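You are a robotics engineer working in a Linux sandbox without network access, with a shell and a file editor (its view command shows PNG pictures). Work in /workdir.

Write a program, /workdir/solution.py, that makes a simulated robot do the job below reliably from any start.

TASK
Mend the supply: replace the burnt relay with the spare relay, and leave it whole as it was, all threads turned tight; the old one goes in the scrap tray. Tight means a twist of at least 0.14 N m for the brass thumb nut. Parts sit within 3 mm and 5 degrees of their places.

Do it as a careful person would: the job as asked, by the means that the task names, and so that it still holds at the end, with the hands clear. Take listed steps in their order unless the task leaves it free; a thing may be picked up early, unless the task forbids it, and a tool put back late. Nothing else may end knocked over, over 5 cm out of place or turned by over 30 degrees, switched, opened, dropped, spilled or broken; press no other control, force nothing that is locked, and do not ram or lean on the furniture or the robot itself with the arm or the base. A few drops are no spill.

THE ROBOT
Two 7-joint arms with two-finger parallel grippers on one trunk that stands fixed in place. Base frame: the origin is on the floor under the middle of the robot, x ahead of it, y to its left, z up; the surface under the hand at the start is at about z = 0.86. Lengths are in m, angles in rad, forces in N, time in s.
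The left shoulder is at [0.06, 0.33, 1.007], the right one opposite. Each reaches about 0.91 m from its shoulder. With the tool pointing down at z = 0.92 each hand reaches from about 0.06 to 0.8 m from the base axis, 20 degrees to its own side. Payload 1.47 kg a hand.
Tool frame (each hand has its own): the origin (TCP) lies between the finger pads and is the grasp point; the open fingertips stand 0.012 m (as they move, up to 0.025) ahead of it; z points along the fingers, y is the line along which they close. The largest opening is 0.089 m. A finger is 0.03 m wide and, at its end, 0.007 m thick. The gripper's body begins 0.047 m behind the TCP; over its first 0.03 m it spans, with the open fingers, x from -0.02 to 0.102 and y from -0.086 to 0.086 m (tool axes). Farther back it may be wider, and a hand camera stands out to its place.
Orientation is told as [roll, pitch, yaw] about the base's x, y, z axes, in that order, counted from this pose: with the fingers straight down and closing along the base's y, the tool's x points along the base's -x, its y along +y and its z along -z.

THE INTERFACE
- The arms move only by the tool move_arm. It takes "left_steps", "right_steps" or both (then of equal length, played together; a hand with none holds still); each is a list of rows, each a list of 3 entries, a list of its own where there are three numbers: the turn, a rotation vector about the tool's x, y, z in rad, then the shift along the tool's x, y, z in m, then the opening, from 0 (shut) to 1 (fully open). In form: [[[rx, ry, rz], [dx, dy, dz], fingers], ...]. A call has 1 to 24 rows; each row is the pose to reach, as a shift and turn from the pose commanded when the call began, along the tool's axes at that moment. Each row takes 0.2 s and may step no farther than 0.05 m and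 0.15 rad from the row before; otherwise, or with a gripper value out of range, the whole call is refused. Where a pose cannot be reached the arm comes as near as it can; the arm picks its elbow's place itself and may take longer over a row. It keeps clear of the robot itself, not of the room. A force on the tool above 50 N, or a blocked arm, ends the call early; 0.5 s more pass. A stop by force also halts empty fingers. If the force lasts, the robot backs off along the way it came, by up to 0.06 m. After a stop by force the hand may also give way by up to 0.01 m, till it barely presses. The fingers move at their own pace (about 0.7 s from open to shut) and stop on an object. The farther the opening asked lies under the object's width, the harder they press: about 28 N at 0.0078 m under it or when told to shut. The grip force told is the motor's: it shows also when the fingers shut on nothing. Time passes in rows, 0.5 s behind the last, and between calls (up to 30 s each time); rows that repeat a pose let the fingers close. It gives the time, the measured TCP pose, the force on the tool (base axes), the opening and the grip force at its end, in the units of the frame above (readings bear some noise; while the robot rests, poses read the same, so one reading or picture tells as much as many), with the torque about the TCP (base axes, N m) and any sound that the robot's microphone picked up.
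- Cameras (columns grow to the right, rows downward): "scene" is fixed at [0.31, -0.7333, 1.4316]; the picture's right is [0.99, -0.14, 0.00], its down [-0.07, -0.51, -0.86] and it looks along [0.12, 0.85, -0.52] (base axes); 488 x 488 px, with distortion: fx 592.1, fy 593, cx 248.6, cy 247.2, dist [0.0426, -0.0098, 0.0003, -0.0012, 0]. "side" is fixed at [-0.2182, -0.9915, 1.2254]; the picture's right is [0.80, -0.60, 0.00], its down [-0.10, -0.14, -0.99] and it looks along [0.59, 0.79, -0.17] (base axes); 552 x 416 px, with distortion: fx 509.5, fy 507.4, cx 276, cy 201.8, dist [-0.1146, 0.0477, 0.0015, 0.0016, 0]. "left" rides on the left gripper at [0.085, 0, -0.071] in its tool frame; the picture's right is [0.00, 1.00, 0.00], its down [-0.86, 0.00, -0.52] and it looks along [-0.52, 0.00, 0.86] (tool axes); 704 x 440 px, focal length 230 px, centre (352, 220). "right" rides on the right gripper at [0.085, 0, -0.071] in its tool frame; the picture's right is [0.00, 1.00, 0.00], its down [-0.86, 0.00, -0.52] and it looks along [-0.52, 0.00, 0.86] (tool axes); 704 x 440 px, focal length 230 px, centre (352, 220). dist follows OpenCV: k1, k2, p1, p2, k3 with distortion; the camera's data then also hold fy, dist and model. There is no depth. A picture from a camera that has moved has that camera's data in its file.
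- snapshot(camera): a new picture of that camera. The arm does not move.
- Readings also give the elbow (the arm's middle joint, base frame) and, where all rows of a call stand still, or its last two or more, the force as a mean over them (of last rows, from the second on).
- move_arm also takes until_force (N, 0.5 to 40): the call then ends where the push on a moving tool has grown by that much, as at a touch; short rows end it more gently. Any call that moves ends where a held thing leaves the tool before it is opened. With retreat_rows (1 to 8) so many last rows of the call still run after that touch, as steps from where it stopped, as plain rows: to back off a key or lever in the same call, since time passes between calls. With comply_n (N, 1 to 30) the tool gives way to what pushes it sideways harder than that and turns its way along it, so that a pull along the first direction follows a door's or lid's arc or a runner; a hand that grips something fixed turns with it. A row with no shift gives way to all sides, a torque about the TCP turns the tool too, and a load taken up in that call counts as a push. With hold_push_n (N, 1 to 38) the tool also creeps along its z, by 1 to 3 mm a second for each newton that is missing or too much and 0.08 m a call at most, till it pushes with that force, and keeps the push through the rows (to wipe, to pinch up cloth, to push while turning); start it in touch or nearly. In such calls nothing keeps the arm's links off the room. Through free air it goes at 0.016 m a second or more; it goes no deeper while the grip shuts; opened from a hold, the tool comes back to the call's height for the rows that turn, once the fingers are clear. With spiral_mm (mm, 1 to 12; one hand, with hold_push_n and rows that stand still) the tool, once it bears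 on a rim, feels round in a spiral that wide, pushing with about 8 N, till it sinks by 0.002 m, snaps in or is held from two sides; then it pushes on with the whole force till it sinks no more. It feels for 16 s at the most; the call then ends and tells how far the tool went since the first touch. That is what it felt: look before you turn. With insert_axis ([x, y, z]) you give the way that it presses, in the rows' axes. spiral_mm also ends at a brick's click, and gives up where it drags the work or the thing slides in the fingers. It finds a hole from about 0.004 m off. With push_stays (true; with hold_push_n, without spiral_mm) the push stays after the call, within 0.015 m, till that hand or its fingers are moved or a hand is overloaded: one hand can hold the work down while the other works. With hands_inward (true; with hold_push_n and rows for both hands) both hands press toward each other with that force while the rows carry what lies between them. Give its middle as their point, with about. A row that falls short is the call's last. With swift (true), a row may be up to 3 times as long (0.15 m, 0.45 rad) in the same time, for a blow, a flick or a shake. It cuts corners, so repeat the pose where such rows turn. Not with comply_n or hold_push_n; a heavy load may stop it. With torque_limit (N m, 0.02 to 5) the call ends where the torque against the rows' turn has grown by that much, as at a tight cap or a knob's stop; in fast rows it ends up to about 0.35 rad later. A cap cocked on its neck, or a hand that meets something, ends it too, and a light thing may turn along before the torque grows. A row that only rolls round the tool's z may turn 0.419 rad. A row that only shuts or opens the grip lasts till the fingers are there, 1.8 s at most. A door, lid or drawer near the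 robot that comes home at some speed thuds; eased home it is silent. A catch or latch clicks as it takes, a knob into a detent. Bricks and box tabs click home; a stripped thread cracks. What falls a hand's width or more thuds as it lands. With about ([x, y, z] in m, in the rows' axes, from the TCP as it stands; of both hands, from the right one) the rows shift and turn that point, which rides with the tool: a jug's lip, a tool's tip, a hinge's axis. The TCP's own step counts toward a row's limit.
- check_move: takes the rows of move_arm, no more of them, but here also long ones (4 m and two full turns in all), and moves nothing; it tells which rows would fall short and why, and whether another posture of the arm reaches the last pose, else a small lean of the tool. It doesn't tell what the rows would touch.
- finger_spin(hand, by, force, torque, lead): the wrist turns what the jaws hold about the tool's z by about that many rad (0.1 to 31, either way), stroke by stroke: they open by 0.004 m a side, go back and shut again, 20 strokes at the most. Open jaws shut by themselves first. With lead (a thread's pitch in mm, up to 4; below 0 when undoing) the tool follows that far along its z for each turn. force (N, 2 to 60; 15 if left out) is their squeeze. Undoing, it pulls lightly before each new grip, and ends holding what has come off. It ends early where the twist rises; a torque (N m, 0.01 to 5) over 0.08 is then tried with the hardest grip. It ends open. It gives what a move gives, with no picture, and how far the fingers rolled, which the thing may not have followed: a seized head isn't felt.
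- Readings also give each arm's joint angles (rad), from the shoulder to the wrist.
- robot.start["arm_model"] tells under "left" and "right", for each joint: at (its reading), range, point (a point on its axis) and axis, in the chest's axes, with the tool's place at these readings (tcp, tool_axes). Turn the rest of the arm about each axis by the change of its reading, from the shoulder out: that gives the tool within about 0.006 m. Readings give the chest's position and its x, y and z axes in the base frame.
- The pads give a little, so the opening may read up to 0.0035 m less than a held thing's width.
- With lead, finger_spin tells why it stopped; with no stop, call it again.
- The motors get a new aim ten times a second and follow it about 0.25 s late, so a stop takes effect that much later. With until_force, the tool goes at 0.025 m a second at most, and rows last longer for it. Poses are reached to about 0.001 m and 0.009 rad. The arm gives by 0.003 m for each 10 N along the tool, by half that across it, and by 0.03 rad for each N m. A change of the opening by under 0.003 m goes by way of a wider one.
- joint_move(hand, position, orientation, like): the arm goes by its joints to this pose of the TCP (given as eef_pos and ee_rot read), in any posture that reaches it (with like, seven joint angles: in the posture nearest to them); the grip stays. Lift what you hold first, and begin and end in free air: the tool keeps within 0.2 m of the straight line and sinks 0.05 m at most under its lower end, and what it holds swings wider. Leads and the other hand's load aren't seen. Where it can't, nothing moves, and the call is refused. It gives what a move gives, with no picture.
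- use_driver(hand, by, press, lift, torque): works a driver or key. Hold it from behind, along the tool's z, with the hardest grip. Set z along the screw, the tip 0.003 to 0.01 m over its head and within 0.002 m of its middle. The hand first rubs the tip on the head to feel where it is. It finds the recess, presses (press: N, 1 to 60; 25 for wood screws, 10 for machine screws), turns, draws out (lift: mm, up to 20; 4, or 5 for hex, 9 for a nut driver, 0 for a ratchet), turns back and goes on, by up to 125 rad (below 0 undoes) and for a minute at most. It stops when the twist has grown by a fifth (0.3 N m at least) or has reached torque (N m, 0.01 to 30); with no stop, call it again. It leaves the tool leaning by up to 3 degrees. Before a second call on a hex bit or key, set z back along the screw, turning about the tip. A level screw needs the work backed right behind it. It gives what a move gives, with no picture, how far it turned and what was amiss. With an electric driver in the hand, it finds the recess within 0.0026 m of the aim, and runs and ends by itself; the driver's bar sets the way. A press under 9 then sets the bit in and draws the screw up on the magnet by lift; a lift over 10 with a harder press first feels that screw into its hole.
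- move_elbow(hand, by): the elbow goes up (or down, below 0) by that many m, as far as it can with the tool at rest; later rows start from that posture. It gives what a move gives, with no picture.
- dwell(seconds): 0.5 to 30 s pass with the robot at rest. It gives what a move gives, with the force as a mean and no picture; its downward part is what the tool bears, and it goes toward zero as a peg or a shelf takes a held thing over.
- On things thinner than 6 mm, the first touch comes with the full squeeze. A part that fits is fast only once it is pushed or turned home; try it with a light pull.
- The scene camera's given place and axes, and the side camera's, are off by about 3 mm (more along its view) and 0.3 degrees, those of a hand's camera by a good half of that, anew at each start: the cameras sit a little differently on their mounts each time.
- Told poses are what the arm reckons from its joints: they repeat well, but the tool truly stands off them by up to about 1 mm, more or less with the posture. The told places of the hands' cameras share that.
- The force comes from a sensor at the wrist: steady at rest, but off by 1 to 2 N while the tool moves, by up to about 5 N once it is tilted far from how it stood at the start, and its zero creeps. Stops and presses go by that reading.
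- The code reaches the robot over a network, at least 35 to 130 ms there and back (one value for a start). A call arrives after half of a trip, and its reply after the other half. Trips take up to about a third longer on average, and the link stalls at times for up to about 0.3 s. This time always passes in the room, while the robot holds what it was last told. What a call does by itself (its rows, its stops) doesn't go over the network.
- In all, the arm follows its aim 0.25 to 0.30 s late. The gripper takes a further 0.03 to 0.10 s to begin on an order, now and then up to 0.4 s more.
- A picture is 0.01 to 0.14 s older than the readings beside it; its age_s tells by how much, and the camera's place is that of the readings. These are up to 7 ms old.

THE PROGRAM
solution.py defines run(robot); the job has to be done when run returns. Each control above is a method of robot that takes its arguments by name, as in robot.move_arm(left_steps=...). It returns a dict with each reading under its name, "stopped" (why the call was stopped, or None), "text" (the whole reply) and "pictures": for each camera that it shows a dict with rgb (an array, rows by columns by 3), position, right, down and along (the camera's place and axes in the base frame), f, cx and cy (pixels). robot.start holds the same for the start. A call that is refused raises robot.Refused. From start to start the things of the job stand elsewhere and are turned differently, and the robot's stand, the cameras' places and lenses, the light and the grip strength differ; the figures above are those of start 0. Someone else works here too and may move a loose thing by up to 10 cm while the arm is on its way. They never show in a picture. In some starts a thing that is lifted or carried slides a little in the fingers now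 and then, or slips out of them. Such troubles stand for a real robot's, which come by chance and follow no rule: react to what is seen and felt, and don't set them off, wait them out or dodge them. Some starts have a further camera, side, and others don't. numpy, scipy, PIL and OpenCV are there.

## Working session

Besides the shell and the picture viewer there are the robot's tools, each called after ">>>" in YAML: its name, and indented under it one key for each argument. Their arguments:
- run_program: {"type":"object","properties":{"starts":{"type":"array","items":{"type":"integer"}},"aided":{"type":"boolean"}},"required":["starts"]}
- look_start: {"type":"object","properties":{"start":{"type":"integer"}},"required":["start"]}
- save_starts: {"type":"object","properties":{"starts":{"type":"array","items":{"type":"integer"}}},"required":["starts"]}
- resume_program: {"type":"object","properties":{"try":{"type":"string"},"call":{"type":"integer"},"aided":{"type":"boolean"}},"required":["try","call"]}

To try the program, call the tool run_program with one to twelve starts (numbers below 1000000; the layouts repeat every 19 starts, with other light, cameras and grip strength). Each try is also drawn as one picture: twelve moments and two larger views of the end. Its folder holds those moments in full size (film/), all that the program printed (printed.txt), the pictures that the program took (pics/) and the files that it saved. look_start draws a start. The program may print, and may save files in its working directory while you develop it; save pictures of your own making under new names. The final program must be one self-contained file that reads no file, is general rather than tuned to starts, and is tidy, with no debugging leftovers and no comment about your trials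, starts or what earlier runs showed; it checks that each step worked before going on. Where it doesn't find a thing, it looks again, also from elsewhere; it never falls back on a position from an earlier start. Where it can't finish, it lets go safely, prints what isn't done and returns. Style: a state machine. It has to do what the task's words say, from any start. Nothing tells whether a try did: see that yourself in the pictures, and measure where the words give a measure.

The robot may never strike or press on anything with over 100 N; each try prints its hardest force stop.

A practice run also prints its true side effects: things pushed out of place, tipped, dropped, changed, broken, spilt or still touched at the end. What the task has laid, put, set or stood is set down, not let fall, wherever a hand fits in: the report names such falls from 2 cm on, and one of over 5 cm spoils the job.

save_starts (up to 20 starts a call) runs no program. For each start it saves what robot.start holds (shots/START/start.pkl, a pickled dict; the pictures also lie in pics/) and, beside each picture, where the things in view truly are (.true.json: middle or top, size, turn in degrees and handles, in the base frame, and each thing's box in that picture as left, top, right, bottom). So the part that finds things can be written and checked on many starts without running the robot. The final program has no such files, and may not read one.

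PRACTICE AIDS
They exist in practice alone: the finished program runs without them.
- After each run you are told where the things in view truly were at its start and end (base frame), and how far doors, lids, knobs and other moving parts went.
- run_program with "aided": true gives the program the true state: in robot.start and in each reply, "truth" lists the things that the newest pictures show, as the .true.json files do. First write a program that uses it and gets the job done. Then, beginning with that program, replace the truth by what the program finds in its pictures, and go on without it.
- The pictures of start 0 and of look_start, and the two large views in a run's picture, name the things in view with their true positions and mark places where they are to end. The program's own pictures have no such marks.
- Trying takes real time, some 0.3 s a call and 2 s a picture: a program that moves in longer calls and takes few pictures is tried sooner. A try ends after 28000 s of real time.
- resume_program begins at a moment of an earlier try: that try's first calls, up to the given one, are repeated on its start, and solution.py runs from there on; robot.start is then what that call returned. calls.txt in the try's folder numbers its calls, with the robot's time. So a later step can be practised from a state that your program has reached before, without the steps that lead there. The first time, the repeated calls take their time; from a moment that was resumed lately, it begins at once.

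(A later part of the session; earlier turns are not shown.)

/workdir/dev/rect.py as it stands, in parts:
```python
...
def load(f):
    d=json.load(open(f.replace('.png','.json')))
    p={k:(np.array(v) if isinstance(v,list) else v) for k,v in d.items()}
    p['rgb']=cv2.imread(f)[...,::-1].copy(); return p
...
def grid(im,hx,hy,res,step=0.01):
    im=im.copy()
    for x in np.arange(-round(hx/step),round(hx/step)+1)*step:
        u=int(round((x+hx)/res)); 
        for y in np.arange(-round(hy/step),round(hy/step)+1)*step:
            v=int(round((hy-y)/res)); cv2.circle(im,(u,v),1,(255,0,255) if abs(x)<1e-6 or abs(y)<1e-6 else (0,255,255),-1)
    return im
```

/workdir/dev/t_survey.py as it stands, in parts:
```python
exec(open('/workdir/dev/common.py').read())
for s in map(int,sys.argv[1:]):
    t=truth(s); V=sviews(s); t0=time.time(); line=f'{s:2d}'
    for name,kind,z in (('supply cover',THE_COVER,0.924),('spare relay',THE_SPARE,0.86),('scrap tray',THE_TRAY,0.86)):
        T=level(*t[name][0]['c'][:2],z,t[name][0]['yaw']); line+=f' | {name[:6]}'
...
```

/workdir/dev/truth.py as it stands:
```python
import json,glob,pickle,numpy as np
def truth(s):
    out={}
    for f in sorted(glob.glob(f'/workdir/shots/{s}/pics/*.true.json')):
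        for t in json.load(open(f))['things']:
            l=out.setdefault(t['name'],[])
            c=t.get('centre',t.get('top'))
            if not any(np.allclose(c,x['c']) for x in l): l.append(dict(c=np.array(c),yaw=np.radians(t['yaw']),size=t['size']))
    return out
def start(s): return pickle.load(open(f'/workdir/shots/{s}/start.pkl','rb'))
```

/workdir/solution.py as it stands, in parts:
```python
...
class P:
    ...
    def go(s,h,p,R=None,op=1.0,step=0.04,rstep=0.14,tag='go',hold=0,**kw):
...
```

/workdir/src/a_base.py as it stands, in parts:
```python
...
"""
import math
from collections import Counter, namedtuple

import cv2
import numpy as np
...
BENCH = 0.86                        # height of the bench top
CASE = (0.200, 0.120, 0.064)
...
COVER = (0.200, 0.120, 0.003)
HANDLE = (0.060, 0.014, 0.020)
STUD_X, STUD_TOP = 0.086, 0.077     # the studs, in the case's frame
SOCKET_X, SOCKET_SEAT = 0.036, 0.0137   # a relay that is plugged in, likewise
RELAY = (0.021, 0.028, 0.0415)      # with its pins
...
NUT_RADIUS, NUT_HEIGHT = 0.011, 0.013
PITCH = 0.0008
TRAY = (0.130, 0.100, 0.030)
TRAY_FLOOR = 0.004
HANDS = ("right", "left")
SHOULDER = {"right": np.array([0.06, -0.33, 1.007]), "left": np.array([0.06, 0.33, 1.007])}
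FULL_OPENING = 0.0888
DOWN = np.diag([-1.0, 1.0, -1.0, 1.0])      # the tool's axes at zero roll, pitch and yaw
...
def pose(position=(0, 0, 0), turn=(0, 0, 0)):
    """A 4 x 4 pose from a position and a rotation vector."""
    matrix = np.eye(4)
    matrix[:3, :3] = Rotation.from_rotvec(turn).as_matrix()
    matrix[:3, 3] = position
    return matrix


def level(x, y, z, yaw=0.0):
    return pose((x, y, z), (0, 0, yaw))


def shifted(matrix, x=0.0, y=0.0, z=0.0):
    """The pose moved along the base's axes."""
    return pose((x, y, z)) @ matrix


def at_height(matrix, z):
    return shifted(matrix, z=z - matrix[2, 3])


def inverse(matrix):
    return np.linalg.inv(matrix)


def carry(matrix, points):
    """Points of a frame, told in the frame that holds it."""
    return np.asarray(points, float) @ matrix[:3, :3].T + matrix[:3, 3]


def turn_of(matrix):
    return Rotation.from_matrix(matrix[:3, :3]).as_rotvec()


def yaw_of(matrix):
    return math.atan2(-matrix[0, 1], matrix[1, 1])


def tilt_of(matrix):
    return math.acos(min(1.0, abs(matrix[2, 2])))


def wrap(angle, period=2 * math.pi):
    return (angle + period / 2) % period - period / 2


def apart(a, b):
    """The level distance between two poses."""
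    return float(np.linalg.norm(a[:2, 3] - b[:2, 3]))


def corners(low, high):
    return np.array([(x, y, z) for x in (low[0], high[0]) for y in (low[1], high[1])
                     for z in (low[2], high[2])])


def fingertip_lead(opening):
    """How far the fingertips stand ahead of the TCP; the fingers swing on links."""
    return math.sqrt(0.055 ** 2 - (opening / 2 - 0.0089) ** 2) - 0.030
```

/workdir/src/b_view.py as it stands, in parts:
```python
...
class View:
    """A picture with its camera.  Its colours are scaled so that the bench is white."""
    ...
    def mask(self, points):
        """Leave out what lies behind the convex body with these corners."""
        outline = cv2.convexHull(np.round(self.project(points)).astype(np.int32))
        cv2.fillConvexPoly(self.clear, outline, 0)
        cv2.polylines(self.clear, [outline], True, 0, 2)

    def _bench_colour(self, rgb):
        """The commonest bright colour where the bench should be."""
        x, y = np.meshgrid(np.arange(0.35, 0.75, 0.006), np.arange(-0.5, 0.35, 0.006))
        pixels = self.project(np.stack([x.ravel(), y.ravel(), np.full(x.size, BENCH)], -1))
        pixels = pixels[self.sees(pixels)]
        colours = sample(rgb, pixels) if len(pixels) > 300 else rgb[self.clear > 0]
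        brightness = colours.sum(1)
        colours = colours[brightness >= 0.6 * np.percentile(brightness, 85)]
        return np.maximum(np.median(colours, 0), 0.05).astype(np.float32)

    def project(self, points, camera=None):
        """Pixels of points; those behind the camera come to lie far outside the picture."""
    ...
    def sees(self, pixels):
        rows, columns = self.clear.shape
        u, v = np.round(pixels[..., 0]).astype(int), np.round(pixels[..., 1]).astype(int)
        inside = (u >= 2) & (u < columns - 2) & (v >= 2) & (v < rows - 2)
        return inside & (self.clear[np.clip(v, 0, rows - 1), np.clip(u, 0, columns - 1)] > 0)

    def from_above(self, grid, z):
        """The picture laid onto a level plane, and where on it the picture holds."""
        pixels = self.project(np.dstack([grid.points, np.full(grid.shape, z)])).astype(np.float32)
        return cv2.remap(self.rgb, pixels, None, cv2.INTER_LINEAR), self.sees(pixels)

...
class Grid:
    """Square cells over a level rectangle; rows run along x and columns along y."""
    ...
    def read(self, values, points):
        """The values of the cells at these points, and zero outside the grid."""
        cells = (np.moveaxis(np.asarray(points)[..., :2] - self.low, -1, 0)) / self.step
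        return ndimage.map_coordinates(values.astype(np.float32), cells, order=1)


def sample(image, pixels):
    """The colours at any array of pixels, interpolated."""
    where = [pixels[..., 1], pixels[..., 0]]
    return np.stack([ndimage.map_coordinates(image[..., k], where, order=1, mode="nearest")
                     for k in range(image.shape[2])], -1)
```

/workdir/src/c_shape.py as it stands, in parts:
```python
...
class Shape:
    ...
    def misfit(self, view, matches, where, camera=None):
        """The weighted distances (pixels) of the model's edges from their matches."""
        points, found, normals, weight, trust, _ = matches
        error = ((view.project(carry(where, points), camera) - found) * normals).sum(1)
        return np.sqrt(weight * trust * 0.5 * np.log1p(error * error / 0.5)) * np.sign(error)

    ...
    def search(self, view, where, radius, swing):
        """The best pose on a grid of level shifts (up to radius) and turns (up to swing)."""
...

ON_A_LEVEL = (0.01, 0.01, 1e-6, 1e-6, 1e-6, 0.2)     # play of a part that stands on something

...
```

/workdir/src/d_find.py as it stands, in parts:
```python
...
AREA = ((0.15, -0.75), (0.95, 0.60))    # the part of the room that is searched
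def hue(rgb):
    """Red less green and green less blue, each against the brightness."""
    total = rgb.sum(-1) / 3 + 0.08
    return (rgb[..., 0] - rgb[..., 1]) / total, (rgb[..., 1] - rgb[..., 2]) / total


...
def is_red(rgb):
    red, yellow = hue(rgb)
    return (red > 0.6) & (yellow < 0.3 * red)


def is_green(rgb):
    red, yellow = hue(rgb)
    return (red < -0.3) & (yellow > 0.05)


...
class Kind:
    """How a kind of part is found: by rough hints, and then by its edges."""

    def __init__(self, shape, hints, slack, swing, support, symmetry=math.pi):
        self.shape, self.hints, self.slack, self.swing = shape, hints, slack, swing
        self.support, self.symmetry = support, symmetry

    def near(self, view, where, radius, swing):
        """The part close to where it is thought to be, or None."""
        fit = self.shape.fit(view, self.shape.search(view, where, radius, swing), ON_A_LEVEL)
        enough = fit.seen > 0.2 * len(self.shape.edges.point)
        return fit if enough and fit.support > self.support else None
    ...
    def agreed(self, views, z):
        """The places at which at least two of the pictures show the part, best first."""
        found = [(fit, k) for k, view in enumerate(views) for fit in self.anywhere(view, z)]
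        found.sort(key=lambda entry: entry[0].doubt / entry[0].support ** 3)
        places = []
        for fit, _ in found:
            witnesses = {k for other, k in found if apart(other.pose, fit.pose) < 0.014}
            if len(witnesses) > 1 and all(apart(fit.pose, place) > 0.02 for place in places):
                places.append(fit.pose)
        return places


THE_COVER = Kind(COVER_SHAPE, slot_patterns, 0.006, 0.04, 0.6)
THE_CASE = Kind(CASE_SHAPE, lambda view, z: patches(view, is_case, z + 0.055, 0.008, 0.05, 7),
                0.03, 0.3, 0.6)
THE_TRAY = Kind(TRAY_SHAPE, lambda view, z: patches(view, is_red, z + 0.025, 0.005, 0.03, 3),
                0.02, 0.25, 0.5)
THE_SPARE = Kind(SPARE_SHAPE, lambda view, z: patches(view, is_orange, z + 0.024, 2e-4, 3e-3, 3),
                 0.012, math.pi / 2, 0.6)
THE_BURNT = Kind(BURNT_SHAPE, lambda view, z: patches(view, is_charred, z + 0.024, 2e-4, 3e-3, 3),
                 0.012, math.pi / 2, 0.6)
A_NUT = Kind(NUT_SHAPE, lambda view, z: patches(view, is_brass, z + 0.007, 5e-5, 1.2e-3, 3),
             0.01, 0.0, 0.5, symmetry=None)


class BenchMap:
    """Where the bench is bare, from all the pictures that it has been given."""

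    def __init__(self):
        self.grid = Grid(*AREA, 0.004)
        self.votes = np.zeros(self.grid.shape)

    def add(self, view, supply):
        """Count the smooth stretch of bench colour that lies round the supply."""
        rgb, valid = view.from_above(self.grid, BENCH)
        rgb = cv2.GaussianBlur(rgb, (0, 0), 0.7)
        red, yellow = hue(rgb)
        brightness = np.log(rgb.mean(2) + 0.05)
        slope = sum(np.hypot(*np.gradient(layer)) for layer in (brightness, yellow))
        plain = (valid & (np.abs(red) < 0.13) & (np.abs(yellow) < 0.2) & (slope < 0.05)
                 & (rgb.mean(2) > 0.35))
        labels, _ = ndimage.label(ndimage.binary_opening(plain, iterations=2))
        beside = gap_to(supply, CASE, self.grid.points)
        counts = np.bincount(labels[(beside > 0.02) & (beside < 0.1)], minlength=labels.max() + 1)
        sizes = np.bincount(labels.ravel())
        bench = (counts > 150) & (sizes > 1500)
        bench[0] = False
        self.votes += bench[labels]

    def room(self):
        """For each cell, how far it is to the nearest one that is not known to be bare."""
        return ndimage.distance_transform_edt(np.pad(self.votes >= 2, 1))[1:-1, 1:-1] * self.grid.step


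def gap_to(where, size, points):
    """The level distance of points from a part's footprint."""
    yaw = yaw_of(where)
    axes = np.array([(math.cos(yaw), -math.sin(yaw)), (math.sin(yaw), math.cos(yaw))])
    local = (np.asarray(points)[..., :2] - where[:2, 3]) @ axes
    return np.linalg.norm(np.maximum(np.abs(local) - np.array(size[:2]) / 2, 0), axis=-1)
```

View /workdir/v/a.png

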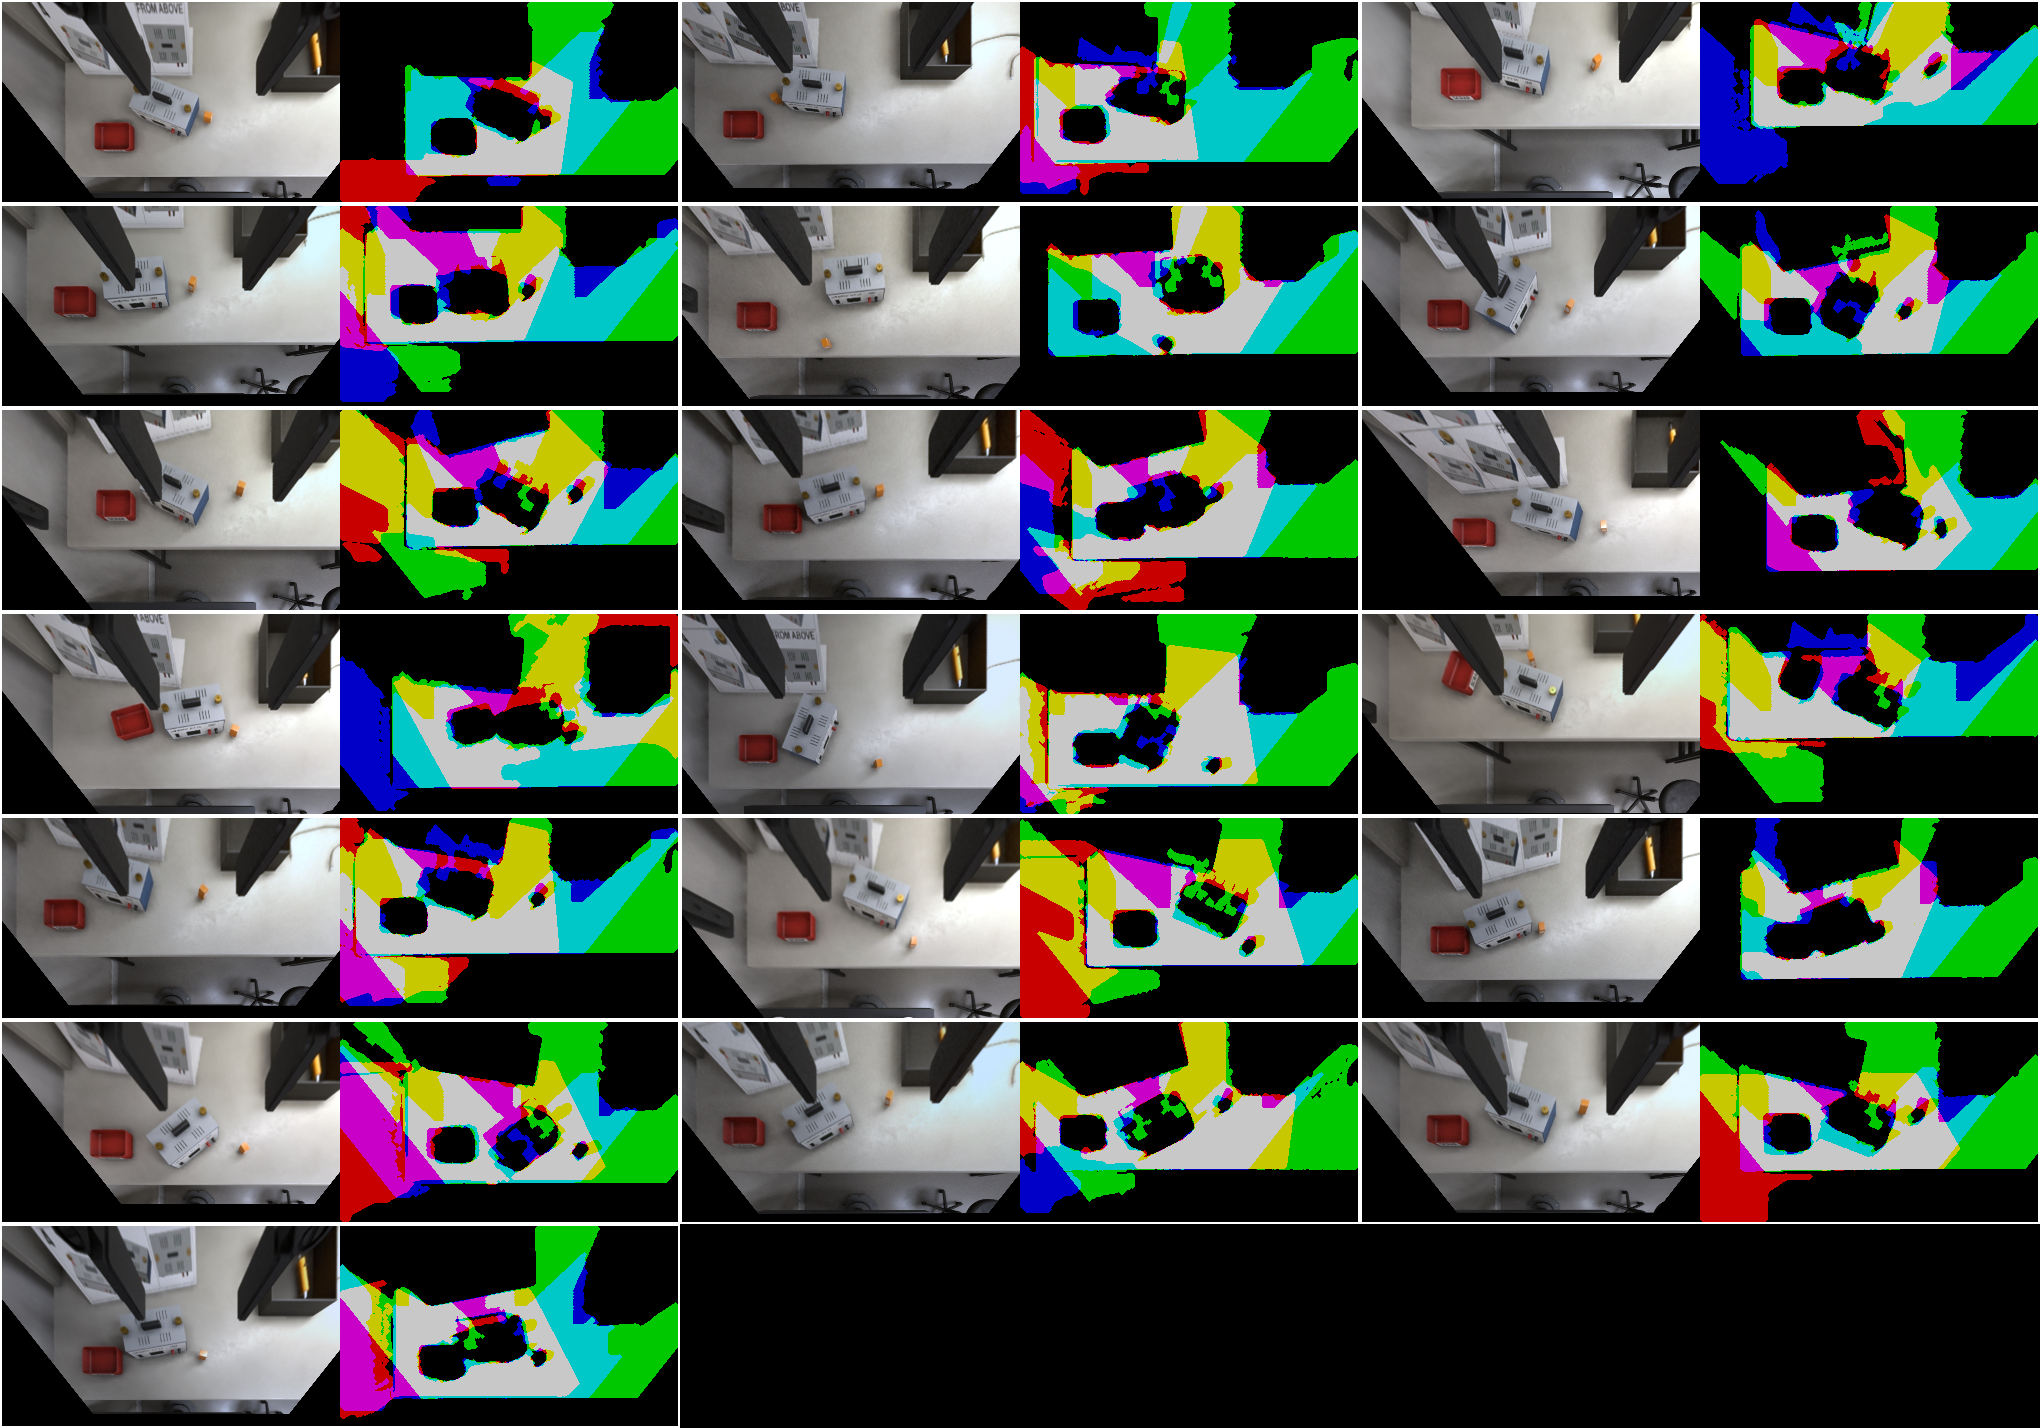

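```bash
cd /workdir; df -h . | tail -1; python3 - <<'EOF'
s=open('src/d_find.py').read()
old=s[s.index("class BenchMap:"):s.index("def gap_to(")]
new='''class BenchMap:
    """Where the bench is bare, from all the pictures that it has been given."""

    def __init__(self):
        self.grid = Grid(*AREA, 0.004)
        self.votes = np.zeros(self.grid.shape)

    def add(self, view, supply, leftmost):
        """Count the smooth stretch of bench colour that lies round the supply."""
        rgb, valid = view.from_above(self.grid, BENCH)
        rgb = cv2.GaussianBlur(rgb, (0, 0), 0.7)
        red, yellow = hue(rgb)
        brightness = np.log(rgb.mean(2) + 0.05)
        slope = sum(np.hypot(*np.gradient(layer)) for layer in (brightness, yellow))
        plain = (valid & (np.abs(red) < 0.13) & (np.abs(yellow) < 0.2) & (slope < 0.05)
                 & (rgb.mean(2) > 0.35) & (self.grid.points[..., 1] < leftmost))
        labels, _ = ndimage.label(ndimage.binary_opening(plain, iterations=2))
        beside = gap_to(supply, CASE, self.grid.points)
        counts = np.bincount(labels[(beside > 0.02) & (beside < 0.1)], minlength=labels.max() + 1)
        bench = (counts > 150) & (np.bincount(labels.ravel()) > 600)
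        bench[0] = False
        self.votes += bench[labels]

    def room(self):
        """For each cell, how far it is to the nearest one that is not known to be bare."""
        cells = ndimage.distance_transform_edt(np.pad(self.votes >= 2, 1))[1:-1, 1:-1]
        return cells * self.grid.step


'''
s=s.replace(old,new)
s=s.replace("apart(other.pose, fit.pose) < 0.014}","apart(other.pose, fit.pose) < 0.018}")
s=s.replace('''    def __init__(self, shape, hints, slack, swing, support, symmetry=math.pi):
        self.shape, self.hints, self.slack, self.swing = shape, hints, slack, swing
        self.support, self.symmetry = support, symmetry

    def near(self, view, where, radius, swing):
        """The part close to where it is thought to be, or None."""
        fit = self.shape.fit(view, self.shape.search(view, where, radius, swing), ON_A_LEVEL)
''','''    def __init__(self, shape, hints, slack, swing, support):
        self.shape, self.hints, self.slack, self.swing = shape, hints, slack, swing
        self.support = support

    def near(self, view, where, radius, swing, play=ON_A_LEVEL):
        """The part close to where it is thought to be, or None."""
        fit = self.shape.fit(view, self.shape.search(view, where, radius, swing), play)
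''').replace("0.01, 0.0, 0.5, symmetry=None)","0.01, 0.0, 0.5)")
open('src/d_find.py','w').write(s)
s=open('src/c_shape.py').read()
old=s[s.index("ON_A_LEVEL = "):]
new='''# How far a pose may be off, along and about the part's axes.
ON_A_LEVEL = (0.01, 0.01, 1e-6, 1e-6, 1e-6, 0.2)
NEARLY_LEVEL = (0.01, 0.01, 0.003, 0.01, 0.01, 0.2)
ANY_WAY = (0.01, 0.01, 0.01, 0.1, 0.1, 0.2)


def calibrate(shape, views, where):
    """Where a hand's camera truly sits, from pictures of one part at several turns."""
    play = np.array([0.003] * 3 + [0.006] * 3 + [0.01, 0.01, 0.003, 0.003, 0.05])
    found = [shape.fit(view, shape.search(view, where, 0.015, 0.06), ANY_WAY) for view in views]
    matches = [(view, shape.match(view, fit.pose, 1.5))
               for view, fit in zip(views, found) if fit.support > 0.65 and fit.seen > 50]
    if len(matches) < 3:
        return None

    def residuals(amount):
        change = amount * play
        mount, part = pose(change[:3], change[3:6]), where @ pose((*change[6:8], 0), change[8:])
        return np.concatenate([shape.misfit(view, match, part, view.told @ mount)
                               for view, match in matches] + [amount])

    result = least_squares(residuals, np.zeros(len(play)), method="lm")
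    if np.sqrt(np.mean(result.fun ** 2)) > 0.4 or np.abs(result.x[:6]).max() > 3:
        return None
    return pose(*(result.x * play)[:6].reshape(2, 3))

'''
s=s.replace(old,new)
open('src/c_shape.py','w').write(s)
s=open('src/a_base.py').read()
s=s.replace("from collections import Counter, namedtuple\n","from collections import Counter, namedtuple\nfrom enum import Enum, auto\n")
s=s.replace('''def inverse(matrix):''','''def levelled(matrix, z):
    return level(matrix[0, 3], matrix[1, 3], z, yaw_of(matrix))


def inverse(matrix):''')
open('src/a_base.py','w').write(s)
EOF
cat > src/e_arm.py <<'EOF'

# ----------------------------------------------------------------------- arms

CARRY_HEIGHT = 1.0      # of the TCP: what the hand holds then clears all on the bench
FULL_STRETCH = 0.643    # from shoulder to wrist
EASY_STRETCH = 0.630
FULL_TWIST = 2.9        # of the wrist, counted from where the camera is on the far side
UPPER_ARM, FOREARM, WRIST_DROP, WRIST_OFFSET = 0.2977, 0.3512, 0.247, 0.076


class Setback(Exception):
    """A step did not work out."""


class Arm:
    """One arm with its gripper and its camera."""

    def __init__(self, robot, name, readings):
        self.robot, self.name, self.readings = robot, name, readings
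        self.shoulder = SHOULDER[name]
        self.opening = FULL_OPENING     # as ordered
        self.mount = None               # the camera's true place against its told one
        self.load = None                # the part in the fingers
        self.grasp = None               # the tool's pose in that part's frame
        self.parked = False

    @property
    def tool(self):
        turn = Rotation.from_euler("xyz", self.readings[f"{self.name}_ee_rot"]).as_rotvec()
        return pose(self.readings[f"{self.name}_eef_pos"], turn) @ DOWN

    @property
    def width(self):
        return self.readings[f"{self.name}_gripper_width"]

    @property
    def push(self):
        """The upward force on the tool."""
        return self.readings[f"{self.name}_ft_force"][2]

    def call(self, control, **arguments):
        try:
            reply = getattr(self.robot, control)(**arguments)
        except self.robot.Refused as refusal:
            raise Setback(f"{control} was refused: {refusal}") from refusal
        self.readings.update(reply)
        if self.load and self.width < self.load.width(self.grasp) - 0.005:
            part = self.load
            self.unload()
            raise Setback(f"the {part.name} slipped out of the fingers")
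        return reply

    def unload(self):
        """Note that the held part has left the hand, about where it was held."""
        self.load.pose, self.load.status = self.tool @ inverse(self.grasp), Status.LOOSE
        self.load = self.grasp = None

    # What the arm can reach.

    def azimuth(self, tool):
        return math.atan2(tool[1, 3] - self.shoulder[1], tool[0, 3] - self.shoulder[0])

    def twist(self, tool):
        return wrap(yaw_of(tool) - self.azimuth(tool) - math.pi)

    def with_twist(self, position, twist):
        """The pose of the tool that points down at this place, with the wrist so turned."""
        return level(*position, twist + self.azimuth(pose(position)) + math.pi) @ DOWN

    def wrist(self, tool):
        along = tool[:3, 2]
        flange = tool[:3, 3] - WRIST_DROP * along - self.shoulder
        outward = flange - (flange @ along) * along
        return flange - WRIST_OFFSET * outward / np.linalg.norm(outward)

    def stretch(self, tool):
        return float(np.linalg.norm(self.wrist(tool)))

    def strain(self, tool):
        """How unwelcome it is to work at this pose; infinite where it cannot be done."""
        stretch = max(self.stretch(tool), self.stretch(at_height(tool, CARRY_HEIGHT)))
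        crowding = tool[1, 3] * -np.sign(self.shoulder[1])      # on the other arm's side
        if not 0.3 < stretch < FULL_STRETCH or abs(self.twist(tool)) > FULL_TWIST or crowding > 0.21:
            return math.inf
        return max(0.0, stretch - EASY_STRETCH) * 200

    def within_reach(self, tool):
        """The pose, drawn in toward the shoulder as far as it has to be."""
        azimuth = self.azimuth(tool)
        while self.stretch(tool) > FULL_STRETCH:
            tool = shifted(tool, -0.002 * math.cos(azimuth), -0.002 * math.sin(azimuth))
        return tool

    def posture(self, tool):
        """Joint angles with the elbow upright, which keeps it off the wall and the other arm."""
        wrist = self.wrist(tool)
        span = min(np.linalg.norm(wrist), 0.648)
        bend = math.acos((UPPER_ARM ** 2 + FOREARM ** 2 - span ** 2) / (2 * UPPER_ARM * FOREARM))
        lift = math.acos((UPPER_ARM ** 2 + span ** 2 - FOREARM ** 2) / (2 * UPPER_ARM * span))
        second = math.atan2(math.hypot(*wrist[:2]), wrist[2]) - lift - 0.177
        fourth = math.pi + 0.4 - bend
        last = self.twist(tool) * (1 if self.name == "left" else -1)
        return [-self.azimuth(tool), second, 0.0, fourth, 0.0, math.pi - second - fourth, last]

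    # Moving.

    def play(self, steps, **options):
        """Run poses, each told in the frame of the tool as it stands."""
        rows = [[turn_of(step).tolist(), step[:3, 3].tolist(), self.opening / FULL_OPENING]
                for step in steps]
        self.parked = False
        return self.call("move_arm", **{f"{self.name}_steps": rows}, **options)

    def move(self, target, step=0.03, **options):
        """Go straight to a nearby pose."""
        change = inverse(self.tool) @ target
        shift, turn = change[:3, 3], turn_of(change)
        count = max(1, math.ceil(np.linalg.norm(shift) / step), math.ceil(np.linalg.norm(turn) / 0.12))
        count = min(count, 24)
        return self.play([pose(shift * k / count, turn * k / count)
                          for k in range(1, count + 1)], **options)

    def rise(self, height, step=0.03, **options):
        """Go up or down by so much, and leave the aim otherwise as it is."""
        return self.move(shifted(self.tool, z=height), step, **options)

    def feel_down(self, depth, force=3.0):
        """Sink gently by this depth at the most; true if something was touched."""
        return self.rise(-depth, 0.0015, until_force=force)["stopped"] is not None

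    def ease_to(self, target, tolerance=0.0004):
        """Come down onto a pose in short steps, each of which mends what is left of the error."""
        for height in (0.004, 0.002, 0.0, 0.0, 0.0):
            self.move(shifted(target, z=height), 0.015)
            turned = abs(wrap(yaw_of(self.tool) - yaw_of(target)))
            if height == 0 and apart(self.tool, target) < tolerance and turned < 10 * tolerance:
                break

    def withdraw(self):
        if self.tool[2, 3] < CARRY_HEIGHT - 0.005:
            self.move(self.within_reach(at_height(self.tool, CARRY_HEIGHT)))

    def travel(self, target):
        """Go to a pose at or above the carrying height, by legs short enough to be straight."""
        self.withdraw()
        start = self.tool
        twists = (np.clip(self.twist(start), -3.0, 3.0), np.clip(self.twist(target), -3.0, 3.0))
        distance = np.linalg.norm(target[:3, 3] - start[:3, 3])
        if distance < 0.04 and abs(twists[1] - twists[0]) < 0.3:
            self.move(target)
        else:
            legs = max(1, math.ceil(distance / 0.15))
            for share in np.arange(1, legs + 1) / legs:
                position = start[:3, 3] + share * (target[:3, 3] - start[:3, 3])
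                via = self.with_twist(position, twists[0] + share * (twists[1] - twists[0]))
                self._swing(target if share == 1 else self.within_reach(via))
        if np.linalg.norm(self.tool[:3, 3] - target[:3, 3]) > 0.01:
            raise Setback(f"the {self.name} hand did not get where it was sent")

    def _swing(self, target):
        self.parked = False
        angles = Rotation.from_matrix((target @ DOWN)[:3, :3]).as_euler("xyz")
        self.call("joint_move", hand=self.name, position=target[:3, 3].tolist(),
                  orientation=angles.tolist(), like=self.posture(target))

    def park(self):
        """Hold the hand high on its own side, looking at the bench."""
        if not self.parked:
            side = np.sign(self.shoulder[1])
            self.travel(self.with_twist((0.40, 0.34 * side, 1.27), 2.4 * side))
            self.parked = True

    def roll(self, angle, lead=0.0, **options):
        """Turn about the tool's axis, clockwise as seen from above, and advance along it."""
        count = max(1, math.ceil(abs(angle) / 0.41))
        return self.play([pose((0, 0, lead * k / count), (0, 0, angle * k / count))
                          for k in range(1, count + 1)], **options)

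    def set_fingers(self, opening):
        self.opening = min(opening, FULL_OPENING)
        self.play([np.eye(4)])

    def rest(self):
        self.call("dwell", seconds=0.5)

    # Looking.

    def view(self, picture):
        return View(picture, self.mount, self.width, self.tool)

    def look(self):
        if not self.parked:
            self.rest()
        return self.view(self.call("snapshot", camera=self.name)["pictures"][self.name])

EOF
```

```text
/dev/vda        252G  1.6G   80G   2% /
```

```bash
cd /workdir; cat > src/f_job.py <<'EOF'

# ---------------------------------------------------------------------- parts

class Status(Enum):
    FITTED = auto()
    HELD = auto()
    LOOSE = auto()
    SCRAPPED = auto()


def grasps_from_above(height, count):
    return [level(0, 0, height, 2 * math.pi * k / count) @ DOWN for k in range(count)]


def leaning(grasps):
    """The same grasps with the tool pitched about the middle of its pads, for a longer reach."""
    pads = pose((0, 0, 0.012))
    return [grasp @ pads @ pose(turn=(0, side * lean, 0)) @ inverse(pads)
            for grasp in grasps for side in (-1, 1) for lean in (0.2, 0.35, 0.5)]


NUT_GRASPS = grasps_from_above(0.0275, 8)
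COVER_GRASPS = grasps_from_above(0.030, 2)
RELAY_GRASPS = grasps_from_above(0.047, 4) + leaning(grasps_from_above(0.047, 4))

# Points on the low parts of the gripper and its camera, in the tool's frame.
GRIPPER_HULL = np.array(
    [(x, y, -0.028) for x in (-0.018, 0.018) for y in (-0.05, 0.0, 0.05)]
    + [(x, y, -0.047) for x in (-0.03, 0.03) for y in (-0.075, 0.075)]
    + [(x, y, -0.047) for x in (0.07, 0.11) for y in (-0.03, 0.03)])


class Part:
    """A thing to be handled.  seat is its place in the supply's frame, where it has one."""

    def __init__(self, name, kind, size, grip, grasps, status, seat=None):
        self.name, self.kind, self.size, self.grip, self.grasps = name, kind, size, grip, grasps
        self.status, self.seat = status, seat
        self.pose = None

    def width(self, grasp):
        return self.grip[int(np.argmax(np.abs(grasp[:3, 1])))]


def make_nut(side):
    size = (2 * NUT_RADIUS, 2 * NUT_RADIUS, NUT_HEIGHT)
    return Part("nut", A_NUT, size, size, NUT_GRASPS, Status.FITTED,
                level(side * STUD_X, 0, CASE[2] + COVER[2]))


# -------------------------------------------------------------- the workbench

class Workbench:
    """What is where, and the handling that all steps of the job share."""

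    def __init__(self, robot):
        readings = dict(robot.start)
        self.arms = [Arm(robot, name, readings) for name in HANDS]
        self.map = BenchMap()
        self.supply = None
        self.cover = Part("cover", THE_COVER, (*COVER[:2], COVER[2] + HANDLE[2]), HANDLE,
                          COVER_GRASPS, Status.FITTED, level(0, 0, CASE[2]))
        self.nuts = [make_nut(1), make_nut(-1)]
        self.burnt = Part("burnt relay", THE_BURNT, RELAY, RELAY, RELAY_GRASPS, Status.FITTED)
        self.spare = Part("spare relay", THE_SPARE, RELAY, RELAY, RELAY_GRASPS, Status.LOOSE)
        self.tray = Part("scrap tray", THE_TRAY, TRAY, TRAY, [], Status.LOOSE)
        self.parts = [self.cover, *self.nuts, self.burnt, self.spare, self.tray]
        self.cover_place = None         # kept free for the cover

    @property
    def closed(self):
        return self.cover.status is Status.FITTED

    def place_supply(self, where):
        """Note where the supply stands, and with it all that is fitted to it."""
        if self.supply is not None and abs(wrap(yaw_of(where) - yaw_of(self.supply))) > math.pi / 2:
            where = where @ level(0, 0, 0, math.pi)
        self.supply = where
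        for part in self.parts:
            if part.status is Status.FITTED and part.seat is not None:
                part.pose = self.seat_of(part)

    def seat_of(self, part):
        return levelled(self.supply @ part.seat, BENCH + part.seat[2, 3])

    def holder(self, part):
        return next((arm for arm in self.arms if arm.load is part), None)

    # Choosing a hand.

    def engage(self, arm):
        """Give the room over the bench to this arm, and make sure of its camera."""
        for other in self.arms:
            if other is not arm:
                other.park()
        if arm.mount is None:
            self.calibrate(arm)
        return arm

    def nearest_arm(self, where):
        """The arm that best holds its hand over a place."""
        def shortfall(arm):
            tool = arm.with_twist((*where[:2, 3], CARRY_HEIGHT), 0.0)
            return min(arm.strain(tool), 50 + 100 * arm.stretch(tool)) + self.arms.index(arm)
        return min(self.arms, key=shortfall)

    def calibrate(self, arm):
        shape, base = (COVER_SHAPE, self.cover.seat) if self.closed else (CASE_SHAPE, np.eye(4))
        arm.set_fingers(0.035)
        twists = sorted((-2.3, -0.8, 0.8, 2.3), key=lambda t: t * -np.sign(arm.twist(arm.tool)))
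        views = []
        for twist, height in zip(twists, (1.05, 1.01, 1.05, 1.01)):
            arm.travel(arm.within_reach(arm.with_twist((*self.supply[:2, 3], height), twist)))
            views.append(arm.look())
            self.add_to_map(views[-1])
        arm.mount = calibrate(shape, views, self.supply @ base)
        if arm.mount is None:
            self.find_supply(views)
            raise Setback(f"the supply was not where the {arm.name} camera looked for it")

    # Looking.

    def scene(self):
        return View(self.arms[0].call("snapshot", camera="scene")["pictures"]["scene"])

    def add_to_map(self, view):
        tray = self.tray.pose[1, 3] if self.tray.pose is not None else -1.0
        self.map.add(view, self.supply, max(tray + 0.06, self.supply[1, 3] + 0.14))

    def lookouts(self, last):
        """Pictures from one place after another, beginning over the last known one."""
        posts = [] if last is None else [(last[:2, 3], twist) for twist in (2.4, -2.4, 0.6)]
        posts += [((0.50, y), twist) for y in (-0.3, -0.05, 0.2) for twist in (2.6, -1.2)]
        for place, twist in posts:
            busy = [arm for arm in self.arms if arm.load]
            arm = busy[0] if busy else self.nearest_arm(level(*place, 0))
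            for other in self.arms:
                if other is not arm:
                    other.park()
            x, y = place
            post = arm.with_twist((x, np.clip(y, -0.5, 0.2) if arm.name == "right" else y, 1.1), twist)
            arm.travel(arm.within_reach(post))
            yield arm.look()

    def search(self, name, kind, z, last, views, taken=()):
        """Find a thing in these pictures, or else in new ones; two of them have to agree."""
        views, more = list(views), self.lookouts(last)
        while True:
            places = [place for place in kind.agreed(views[-5:], z)
                      if all(apart(place, other) > 0.015 for other in taken)]
            if places:
                return places[0] if last is None else min(places, key=lambda p: apart(p, last))
            views.append(next(more, None))
            if views[-1] is None:
                raise Setback(f"the {name} is nowhere to be seen")

    def find_supply(self, views):
        kind, z = (THE_COVER, BENCH + CASE[2]) if self.closed else (THE_CASE, BENCH)
        self.place_supply(levelled(self.search("supply", kind, z, self.supply, views), BENCH))

    def find_loose(self, part, views):
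        taken = [other.pose for other in self.parts if other is not part
                 and other.kind is part.kind and other.pose is not None]
        part.pose = self.search(part.name, part.kind, BENCH, part.pose, views, taken)

    def look_at_supply(self, arm):
        """Measure the supply's place from where the hand is, and return the picture."""
        view = arm.look()
        if arm.load:
            half = np.array(arm.load.size) / 2 + 0.002
            view = view.without(carry(arm.tool @ inverse(arm.grasp),
                                      corners(-half, half) + (0, 0, arm.load.size[2] / 2)))
        kind, base = (THE_COVER, self.cover.seat) if self.closed else (THE_CASE, np.eye(4))
        fit = kind.near(view, self.supply @ base, 0.014, 0.08, NEARLY_LEVEL)
        if not fit or fit.doubt > 0.0006:
            self.find_supply([self.scene(), view])
            raise Setback("the supply has moved")
        self.place_supply(fit.pose @ inverse(base))
        return view

    def look_at(self, part, arm):
        """Measure a part's place from where the hand is; false if it is not where it was."""
        before = part.pose
        if part.status is Status.FITTED:
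            self.look_at_supply(arm)
        else:
            view = arm.look()
            fit = part.kind.near(view, part.pose, 0.015, max(part.kind.swing, 0.15))
            if not fit:
                self.find_loose(part, [self.scene(), view])
                return False
            part.pose = fit.pose
        turned = abs(wrap(yaw_of(part.pose) - yaw_of(before)))
        return apart(part.pose, before) < 0.012 and (turned < 0.4 or part.kind is A_NUT)

    def look_at_load(self, arm, view):
        """Measure how the held part sits in the fingers."""
        part = arm.load
        fit = part.kind.near(view, arm.tool @ inverse(arm.grasp), 0.004, 0.0, IN_THE_FINGERS[part.kind])
        if fit:
            arm.grasp = inverse(fit.pose) @ arm.tool
        return fit is not None

    # Taking and putting.

    def clearance(self, part, tool, opening):
        """How near the gripper comes to the supply or to another part."""
        tip = fingertip_lead(opening)
        fingers = corners((-0.015, -opening / 2 - 0.01, tip), (0.015, opening / 2 + 0.01, tip - 0.02))
        points = carry(tool, np.vstack([GRIPPER_HULL, fingers]))
        others = [(other.pose, other.size) for other in self.parts
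                  if other is not part and other.status is Status.LOOSE and other.pose is not None]
        others.append((self.supply, (CASE[0], CASE[1] + 0.01, STUD_TOP + 0.01 * self.closed)))
        return min(np.hypot(gap_to(where, size, points),
                            np.maximum(points[:, 2] - where[2, 3] - size[2], 0)).min()
                   for where, size in others)

    def awkwardness(self, part, arm, tool, grasp):
        """The cost of having the hand at this pose.  The camera is best on the robot's side."""
        cost = arm.strain(tool) + 0.3 * tool[0, 0]
        if cost < math.inf and part.status is Status.LOOSE:
            cost += 400 * max(0.0, 0.012 - self.clearance(part, tool, part.width(grasp) + 0.014))
        return cost

    def choose_grasp(self, part, goals):
        def cost(choice):
            arm, grasp = choice
            onward = min(arm.strain(goal @ grasp) for goal in goals) if tilt_of(grasp) < 0.1 else math.inf
            return (self.awkwardness(part, arm, part.pose @ grasp, grasp) + min(onward, 4.0)
                    + 5 * tilt_of(grasp) + self.arms.index(arm) + 0.5 * (part.width(grasp) < max(part.grip[1], 0)))
        best = min(((arm, grasp) for arm in self.arms for grasp in part.grasps), key=cost)
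        if cost(best) == math.inf:
            raise Setback(f"the {part.name} is out of reach")
        return best

    def grip(self, part, goals):
        """Close the fingers on a part, with the hand that is best for going on to a goal."""
        for _ in range(4):
            arm, grasp = self.choose_grasp(part, goals)
            self.engage(arm).set_fingers(part.width(grasp) + 0.014)
            above = at_height(part.pose @ grasp, CARRY_HEIGHT)
            if part is self.burnt and part.status is Status.FITTED:
                arm.travel(arm.within_reach(shifted(above, *(self.supply - part.pose)[:2, 3], 0.02)))
            else:
                arm.travel(above)
            if not self.look_at(part, arm):
                continue
            if part.kind is A_NUT:
                part.pose = level(*part.pose[:3, 3], yaw_of(arm.tool @ inverse(grasp)))
            if part.status is Status.LOOSE:
                self.descend(arm, shifted(part.pose @ grasp, z=0.05))
                if not self.look_at(part, arm):
                    continue
            self.close_on(arm, part, grasp)
            return arm
        raise Setback(f"the {part.name} does not stay in one place")

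    def descend(self, arm, target):
        if apart(arm.tool, target) > 0.004:
            arm.move(at_height(target, arm.tool[2, 3]))
        if arm.move(target, 0.005, until_force=6.0)["stopped"]:
            raise Setback("something is in the hand's way")

    def close_on(self, arm, part, grasp):
        target = part.pose @ grasp
        self.descend(arm, shifted(target, z=0.005))
        arm.ease_to(target, 0.0007)
        arm.set_fingers(0.0)
        if not -0.004 < arm.width - part.width(grasp) < 0.002:
            arm.set_fingers(part.width(grasp) + 0.014)
            raise Setback(f"the fingers did not close on the {part.name}")
        arm.load, arm.grasp, part.status = part, inverse(part.pose) @ arm.tool, Status.HELD

    def fetch(self, part, goals):
        """Get a part into a hand that reaches a goal, if need be by way of the bench."""
        for _ in range(3):
            arm = self.holder(part) or self.grip(part, goals)
            goal = min(goals, key=lambda goal: arm.strain(goal @ arm.grasp) + 0.3 * (goal @ arm.grasp)[0, 0])
            if arm.strain(goal @ arm.grasp) < math.inf and tilt_of(arm.grasp) < 0.1:
                return self.engage(arm), goal
            self.put_aside(arm, self.nearest_arm(goals[0]))
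        raise Setback(f"no hand can bring the {part.name} to its place")

    def free_place(self, part, arms, grasp):
        """The handiest bare place for a part that these arms reach; the first holds it so."""
        room, cells = self.map.room(), self.map.grid.points[::4, ::4].reshape(-1, 2)
        margin = 0.012 if part is self.cover else 0.025
        across = np.linspace(-0.5, 0.5, 9)
        footprint = np.array([(x * part.size[0], y * part.size[1], 0) for x in across for y in across])
        others = [(other.pose, other.size, 0.045) for other in self.parts
                  if other is not part and other.status is Status.LOOSE and other.pose is not None]
        others.append((self.supply, (CASE[0], CASE[1] + 0.03), 0.02 if part is self.cover else 0.045))
        if part is not self.cover and self.closed and self.cover_place is not None:
            others.append((self.cover_place, COVER, 0.05))
        cells = cells[self.map.grid.read(room, cells) > margin + min(part.size[:2]) / 2]
        best = (math.inf, None)
        for x, y in cells:
            remoteness = 4 * math.hypot(x - part.pose[0, 3], y - part.pose[1, 3])
            remoteness += 20 * max(0.0, x - self.supply[0, 3])
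            for yaw in np.arange(8) * math.pi / 4:
                if remoteness - 0.3 > best[0]:
                    break
                place = level(x, y, BENCH, yaw)
                tool, points = place @ grasp, carry(place, footprint)
                spare = min([self.map.grid.read(room, points).min() - margin]
                            + [gap_to(where, size, points).min() - gap for where, size, gap in others])
                if spare < 0:
                    continue
                cost = remoteness + 0.3 * tool[0, 0] + 30 * max(0.0, 0.025 - spare) + arms[0].strain(tool)
                cost += sum(arm.strain(arm.with_twist(tool[:3, 3], 0.0)) for arm in arms[1:])
                if cost < best[0] and self.clearance(part, tool, part.width(grasp) + 0.014) > 0.015:
                    best = (cost, place)
        if best[1] is None:
            raise Setback(f"there is no free place for the {part.name}")
        return best[1]

    def put_aside(self, arm, next_arm):
        part = arm.load
        part.pose = arm.tool @ inverse(arm.grasp)
        self.set_down(arm, self.free_place(part, [arm, next_arm], arm.grasp))
        if not self.look_at(part, arm):
            print(f"The {part.name} did not stay where it was put.")

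    def set_down(self, arm, place):
        """Lower the held part until it stands on something, and only then let go."""
        part = arm.load
        arm.travel(at_height(place @ arm.grasp, CARRY_HEIGHT))
        self.look_at_load(arm, arm.look())
        self.descend(arm, shifted(place @ arm.grasp, z=0.008))
        if not arm.feel_down(0.014):
            self.map.strike(place)
            raise Setback(f"nothing bears the {part.name}")
        self.let_go(arm)
        part.pose = levelled(part.pose, place[2, 3])

    def let_go(self, arm):
        opening = arm.width + 0.014
        arm.unload()
        arm.set_fingers(opening)
        arm.withdraw()


# ------------------------------------------------------------------- the job

STROKE = 4.9                # one turn of the wrist at a nut
THREAD_START = 0.005        # how high a nut sits over its seat before its thread takes
TIGHT = 0.14                # N m


class State(Enum):
    SURVEY = auto()
    UNDO_NUT = auto()
    PARK_NUT = auto()
    LIFT_COVER = auto()
    PARK_COVER = auto()
    PULL_RELAY = auto()
    SCRAP_RELAY = auto()
    PLUG_SPARE = auto()
    FIT_COVER = auto()
    START_NUT = auto()
    TIGHTEN_NUT = auto()
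    INSPECT = auto()
    DONE = auto()


class Job(Workbench):
    """The state machine.  Each state is a method that returns the next state.

    A state that meets a setback is entered again, and goes on from what is then known.
    """

    def __init__(self, robot):
        super().__init__(robot)
        self.first_views = [arm.view(robot.start["pictures"][arm.name]) for arm in self.arms]
        self.first_views.append(View(robot.start["pictures"]["scene"]))
        self.nut = self.nuts[0]         # the one being worked on
        self.tight = []

    def run(self):
        state, setbacks = State.SURVEY, Counter()
        while state is not State.DONE:
            try:
                state = getattr(self, state.name.lower())()
            except Setback as setback:
                print(f"{state.name}: {setback}.")
                setbacks[state] += 1
                if setbacks[state] > 6:
                    break
        self.finish()

    def survey(self):
        views = self.first_views
        self.find_supply(views)
        for part in (self.tray, self.spare):
            self.find_loose(part, views)
        for view in views:
            self.add_to_map(view)
        arm, grasp = self.choose_grasp(self.cover, [self.cover.pose])
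        self.engage(arm)
        self.look_at_supply(arm)
        self.cover_place = self.free_place(self.cover, [arm], grasp)
        self.nuts.sort(key=lambda nut: self.nearest_arm(nut.pose) is not arm)
        self.nut = self.nuts[0]
        return State.UNDO_NUT

    def over_nut(self, nut, twist):
        """Bring the open fingers round a nut on its stud, with the wrist so turned."""
        arm = self.engage(self.nearest_arm(nut.pose))
        arm.set_fingers(0.034)
        for _ in range(3):
            above = arm.with_twist((*nut.pose[:2, 3], CARRY_HEIGHT), twist)
            if arm.strain(above) == math.inf:
                raise Setback("a nut is out of reach")
            arm.travel(above)
            if self.look_at(nut, arm):
                break
        target = arm.with_twist((nut.pose @ NUT_GRASPS[0])[:3, 3] + (0, 0, 0.0005), twist)
        self.descend(arm, shifted(target, z=0.005))
        arm.ease_to(target)
        return arm

    def undo_nut(self):
        nut = self.nut
        arm = self.over_nut(nut, -STROKE / 2)
        for stroke in range(16):
            slack = arm.push
            arm.set_fingers(0.0)
            if abs(arm.width - nut.grip[0]) > 0.004:
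                arm.set_fingers(0.034)
                raise Setback("the fingers did not close on the nut")
            arm.roll(-STROKE, -PITCH * STROKE / (2 * math.pi))
            if stroke % 2:
                arm.rise(0.003)
                if slack - arm.push < 2.0:
                    break
                arm.rise(-0.003)
            arm.set_fingers(0.034)
            arm.roll(STROKE)
        else:
            raise Setback("the nut does not come off")
        height = arm.tool[2, 3] - 0.003 - (nut.pose[2, 3] + THREAD_START)
        arm.load, arm.grasp, nut.status = nut, level(0, 0, height) @ DOWN, Status.HELD
        arm.rise(0.012, 0.003)
        return State.PARK_NUT

    def park_nut(self):
        arm = self.holder(self.nut)
        if arm:
            self.put_aside(arm, arm)
        else:
            self.find_loose(self.nut, [self.scene()])
        if self.nut is self.nuts[0]:
            self.nut = self.nuts[1]
            return State.UNDO_NUT
        return State.LIFT_COVER

    def lift_cover(self):
        arm = self.grip(self.cover, [self.cover_place, self.cover_place @ level(0, 0, 0, math.pi)])
        arm.rise(0.018, 0.003)
        return State.PARK_COVER

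    def park_cover(self):
        arm = self.holder(self.cover)
        if arm:
            self.put_aside(arm, arm)
        else:
            self.find_loose(self.cover, [self.scene()])
        return State.PULL_RELAY

    def find_socket(self):
        """The socket is in that half of the case which has the green board."""
        arm = self.engage(self.nearest_arm(self.supply))
        across = yaw_of(self.supply) + math.pi / 2
        above = min((level(*self.supply[:2, 3], 1.04, yaw) @ DOWN for yaw in (across, across + math.pi)),
                    key=lambda tool: tool[0, 0] + 9 * (abs(arm.twist(tool)) > FULL_TWIST))
        arm.travel(arm.within_reach(above @ pose((-0.04, 0, 0))))
        view = self.look_at_supply(arm)
        board = Grid((0.008, -0.03), (0.065, 0.04), 0.003).points.reshape(-1, 2)
        green = {}
        for side in (-1, 1):
            points = np.column_stack([board * side, np.full(len(board), 0.01)])
            green[side] = is_green(sample(view.rgb, view.project(carry(self.supply, points)))).mean()
        side = max(green, key=green.get)
        if green[side] < 0.1 or green[side] < 2 * green[-side]:
            raise Setback("the board with the socket is not to be seen")
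        self.burnt.seat = self.spare.seat = level(side * SOCKET_X, 0, SOCKET_SEAT)
        self.place_supply(self.supply)

    def places_in_tray(self):
        middle = self.tray.pose[:2, 3]
        return [level(*middle, BENCH + TRAY_FLOOR, k * math.pi / 4) for k in range(8)]

    def pull_relay(self):
        if self.burnt.seat is None:
            self.find_socket()
        if self.burnt.status is Status.FITTED:
            arm = self.grip(self.burnt, self.places_in_tray())
            arm.rise(0.016, 0.002)
        return State.SCRAP_RELAY

    def scrap_relay(self):
        arm, place = self.fetch(self.burnt, self.places_in_tray())
        arm.travel(at_height(place @ arm.grasp, CARRY_HEIGHT + 0.01))
        if not self.look_at(self.tray, arm):
            raise Setback("the tray has moved")
        self.set_down(arm, level(*self.tray.pose[:2, 3], place[2, 3], yaw_of(place)))
        self.burnt.status = Status.SCRAPPED
        self.check_tray(arm)
        return State.PLUG_SPARE

    def check_tray(self, arm):
        view = arm.look()
        floor = Grid((-0.045, -0.032), (0.046, 0.033), 0.002).points.reshape(-1, 2)
        pixels = view.project(carry(self.tray.pose, np.column_stack([floor, np.full(len(floor), 0.02)])))
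        filled = view.sees(pixels) & ~is_red(sample(view.rgb, pixels))
        if filled.sum() < 60:
            self.burnt.status = Status.LOOSE
            raise Setback("the burnt relay is not in the tray")

    def plug_spare(self):
        seat = self.seat_of(self.spare)
        arm, goal = self.fetch(self.spare, [seat, seat @ level(0, 0, 0, math.pi)])
        way_round = inverse(seat) @ goal
        above = at_height(goal @ arm.grasp, CARRY_HEIGHT + 0.02)
        arm.travel(arm.within_reach(shifted(above, *(self.supply - goal)[:2, 3])))
        self.look_at_supply(arm)
        self.look_at_load(arm, arm.look())
        seated = self.seat_of(self.spare) @ way_round @ arm.grasp
        arm.move(at_height(seated, CARRY_HEIGHT))
        self.descend(arm, shifted(seated, z=0.016))
        arm.ease_to(shifted(seated, z=0.010))
        arm.feel_down(0.014)
        arm.play([np.eye(4)] * 10, hold_push_n=20.0)
        arm.rise(arm.push * 0.0003)
        slack = arm.push
        if arm.tool[2, 3] - seated[2, 3] > 0.003:
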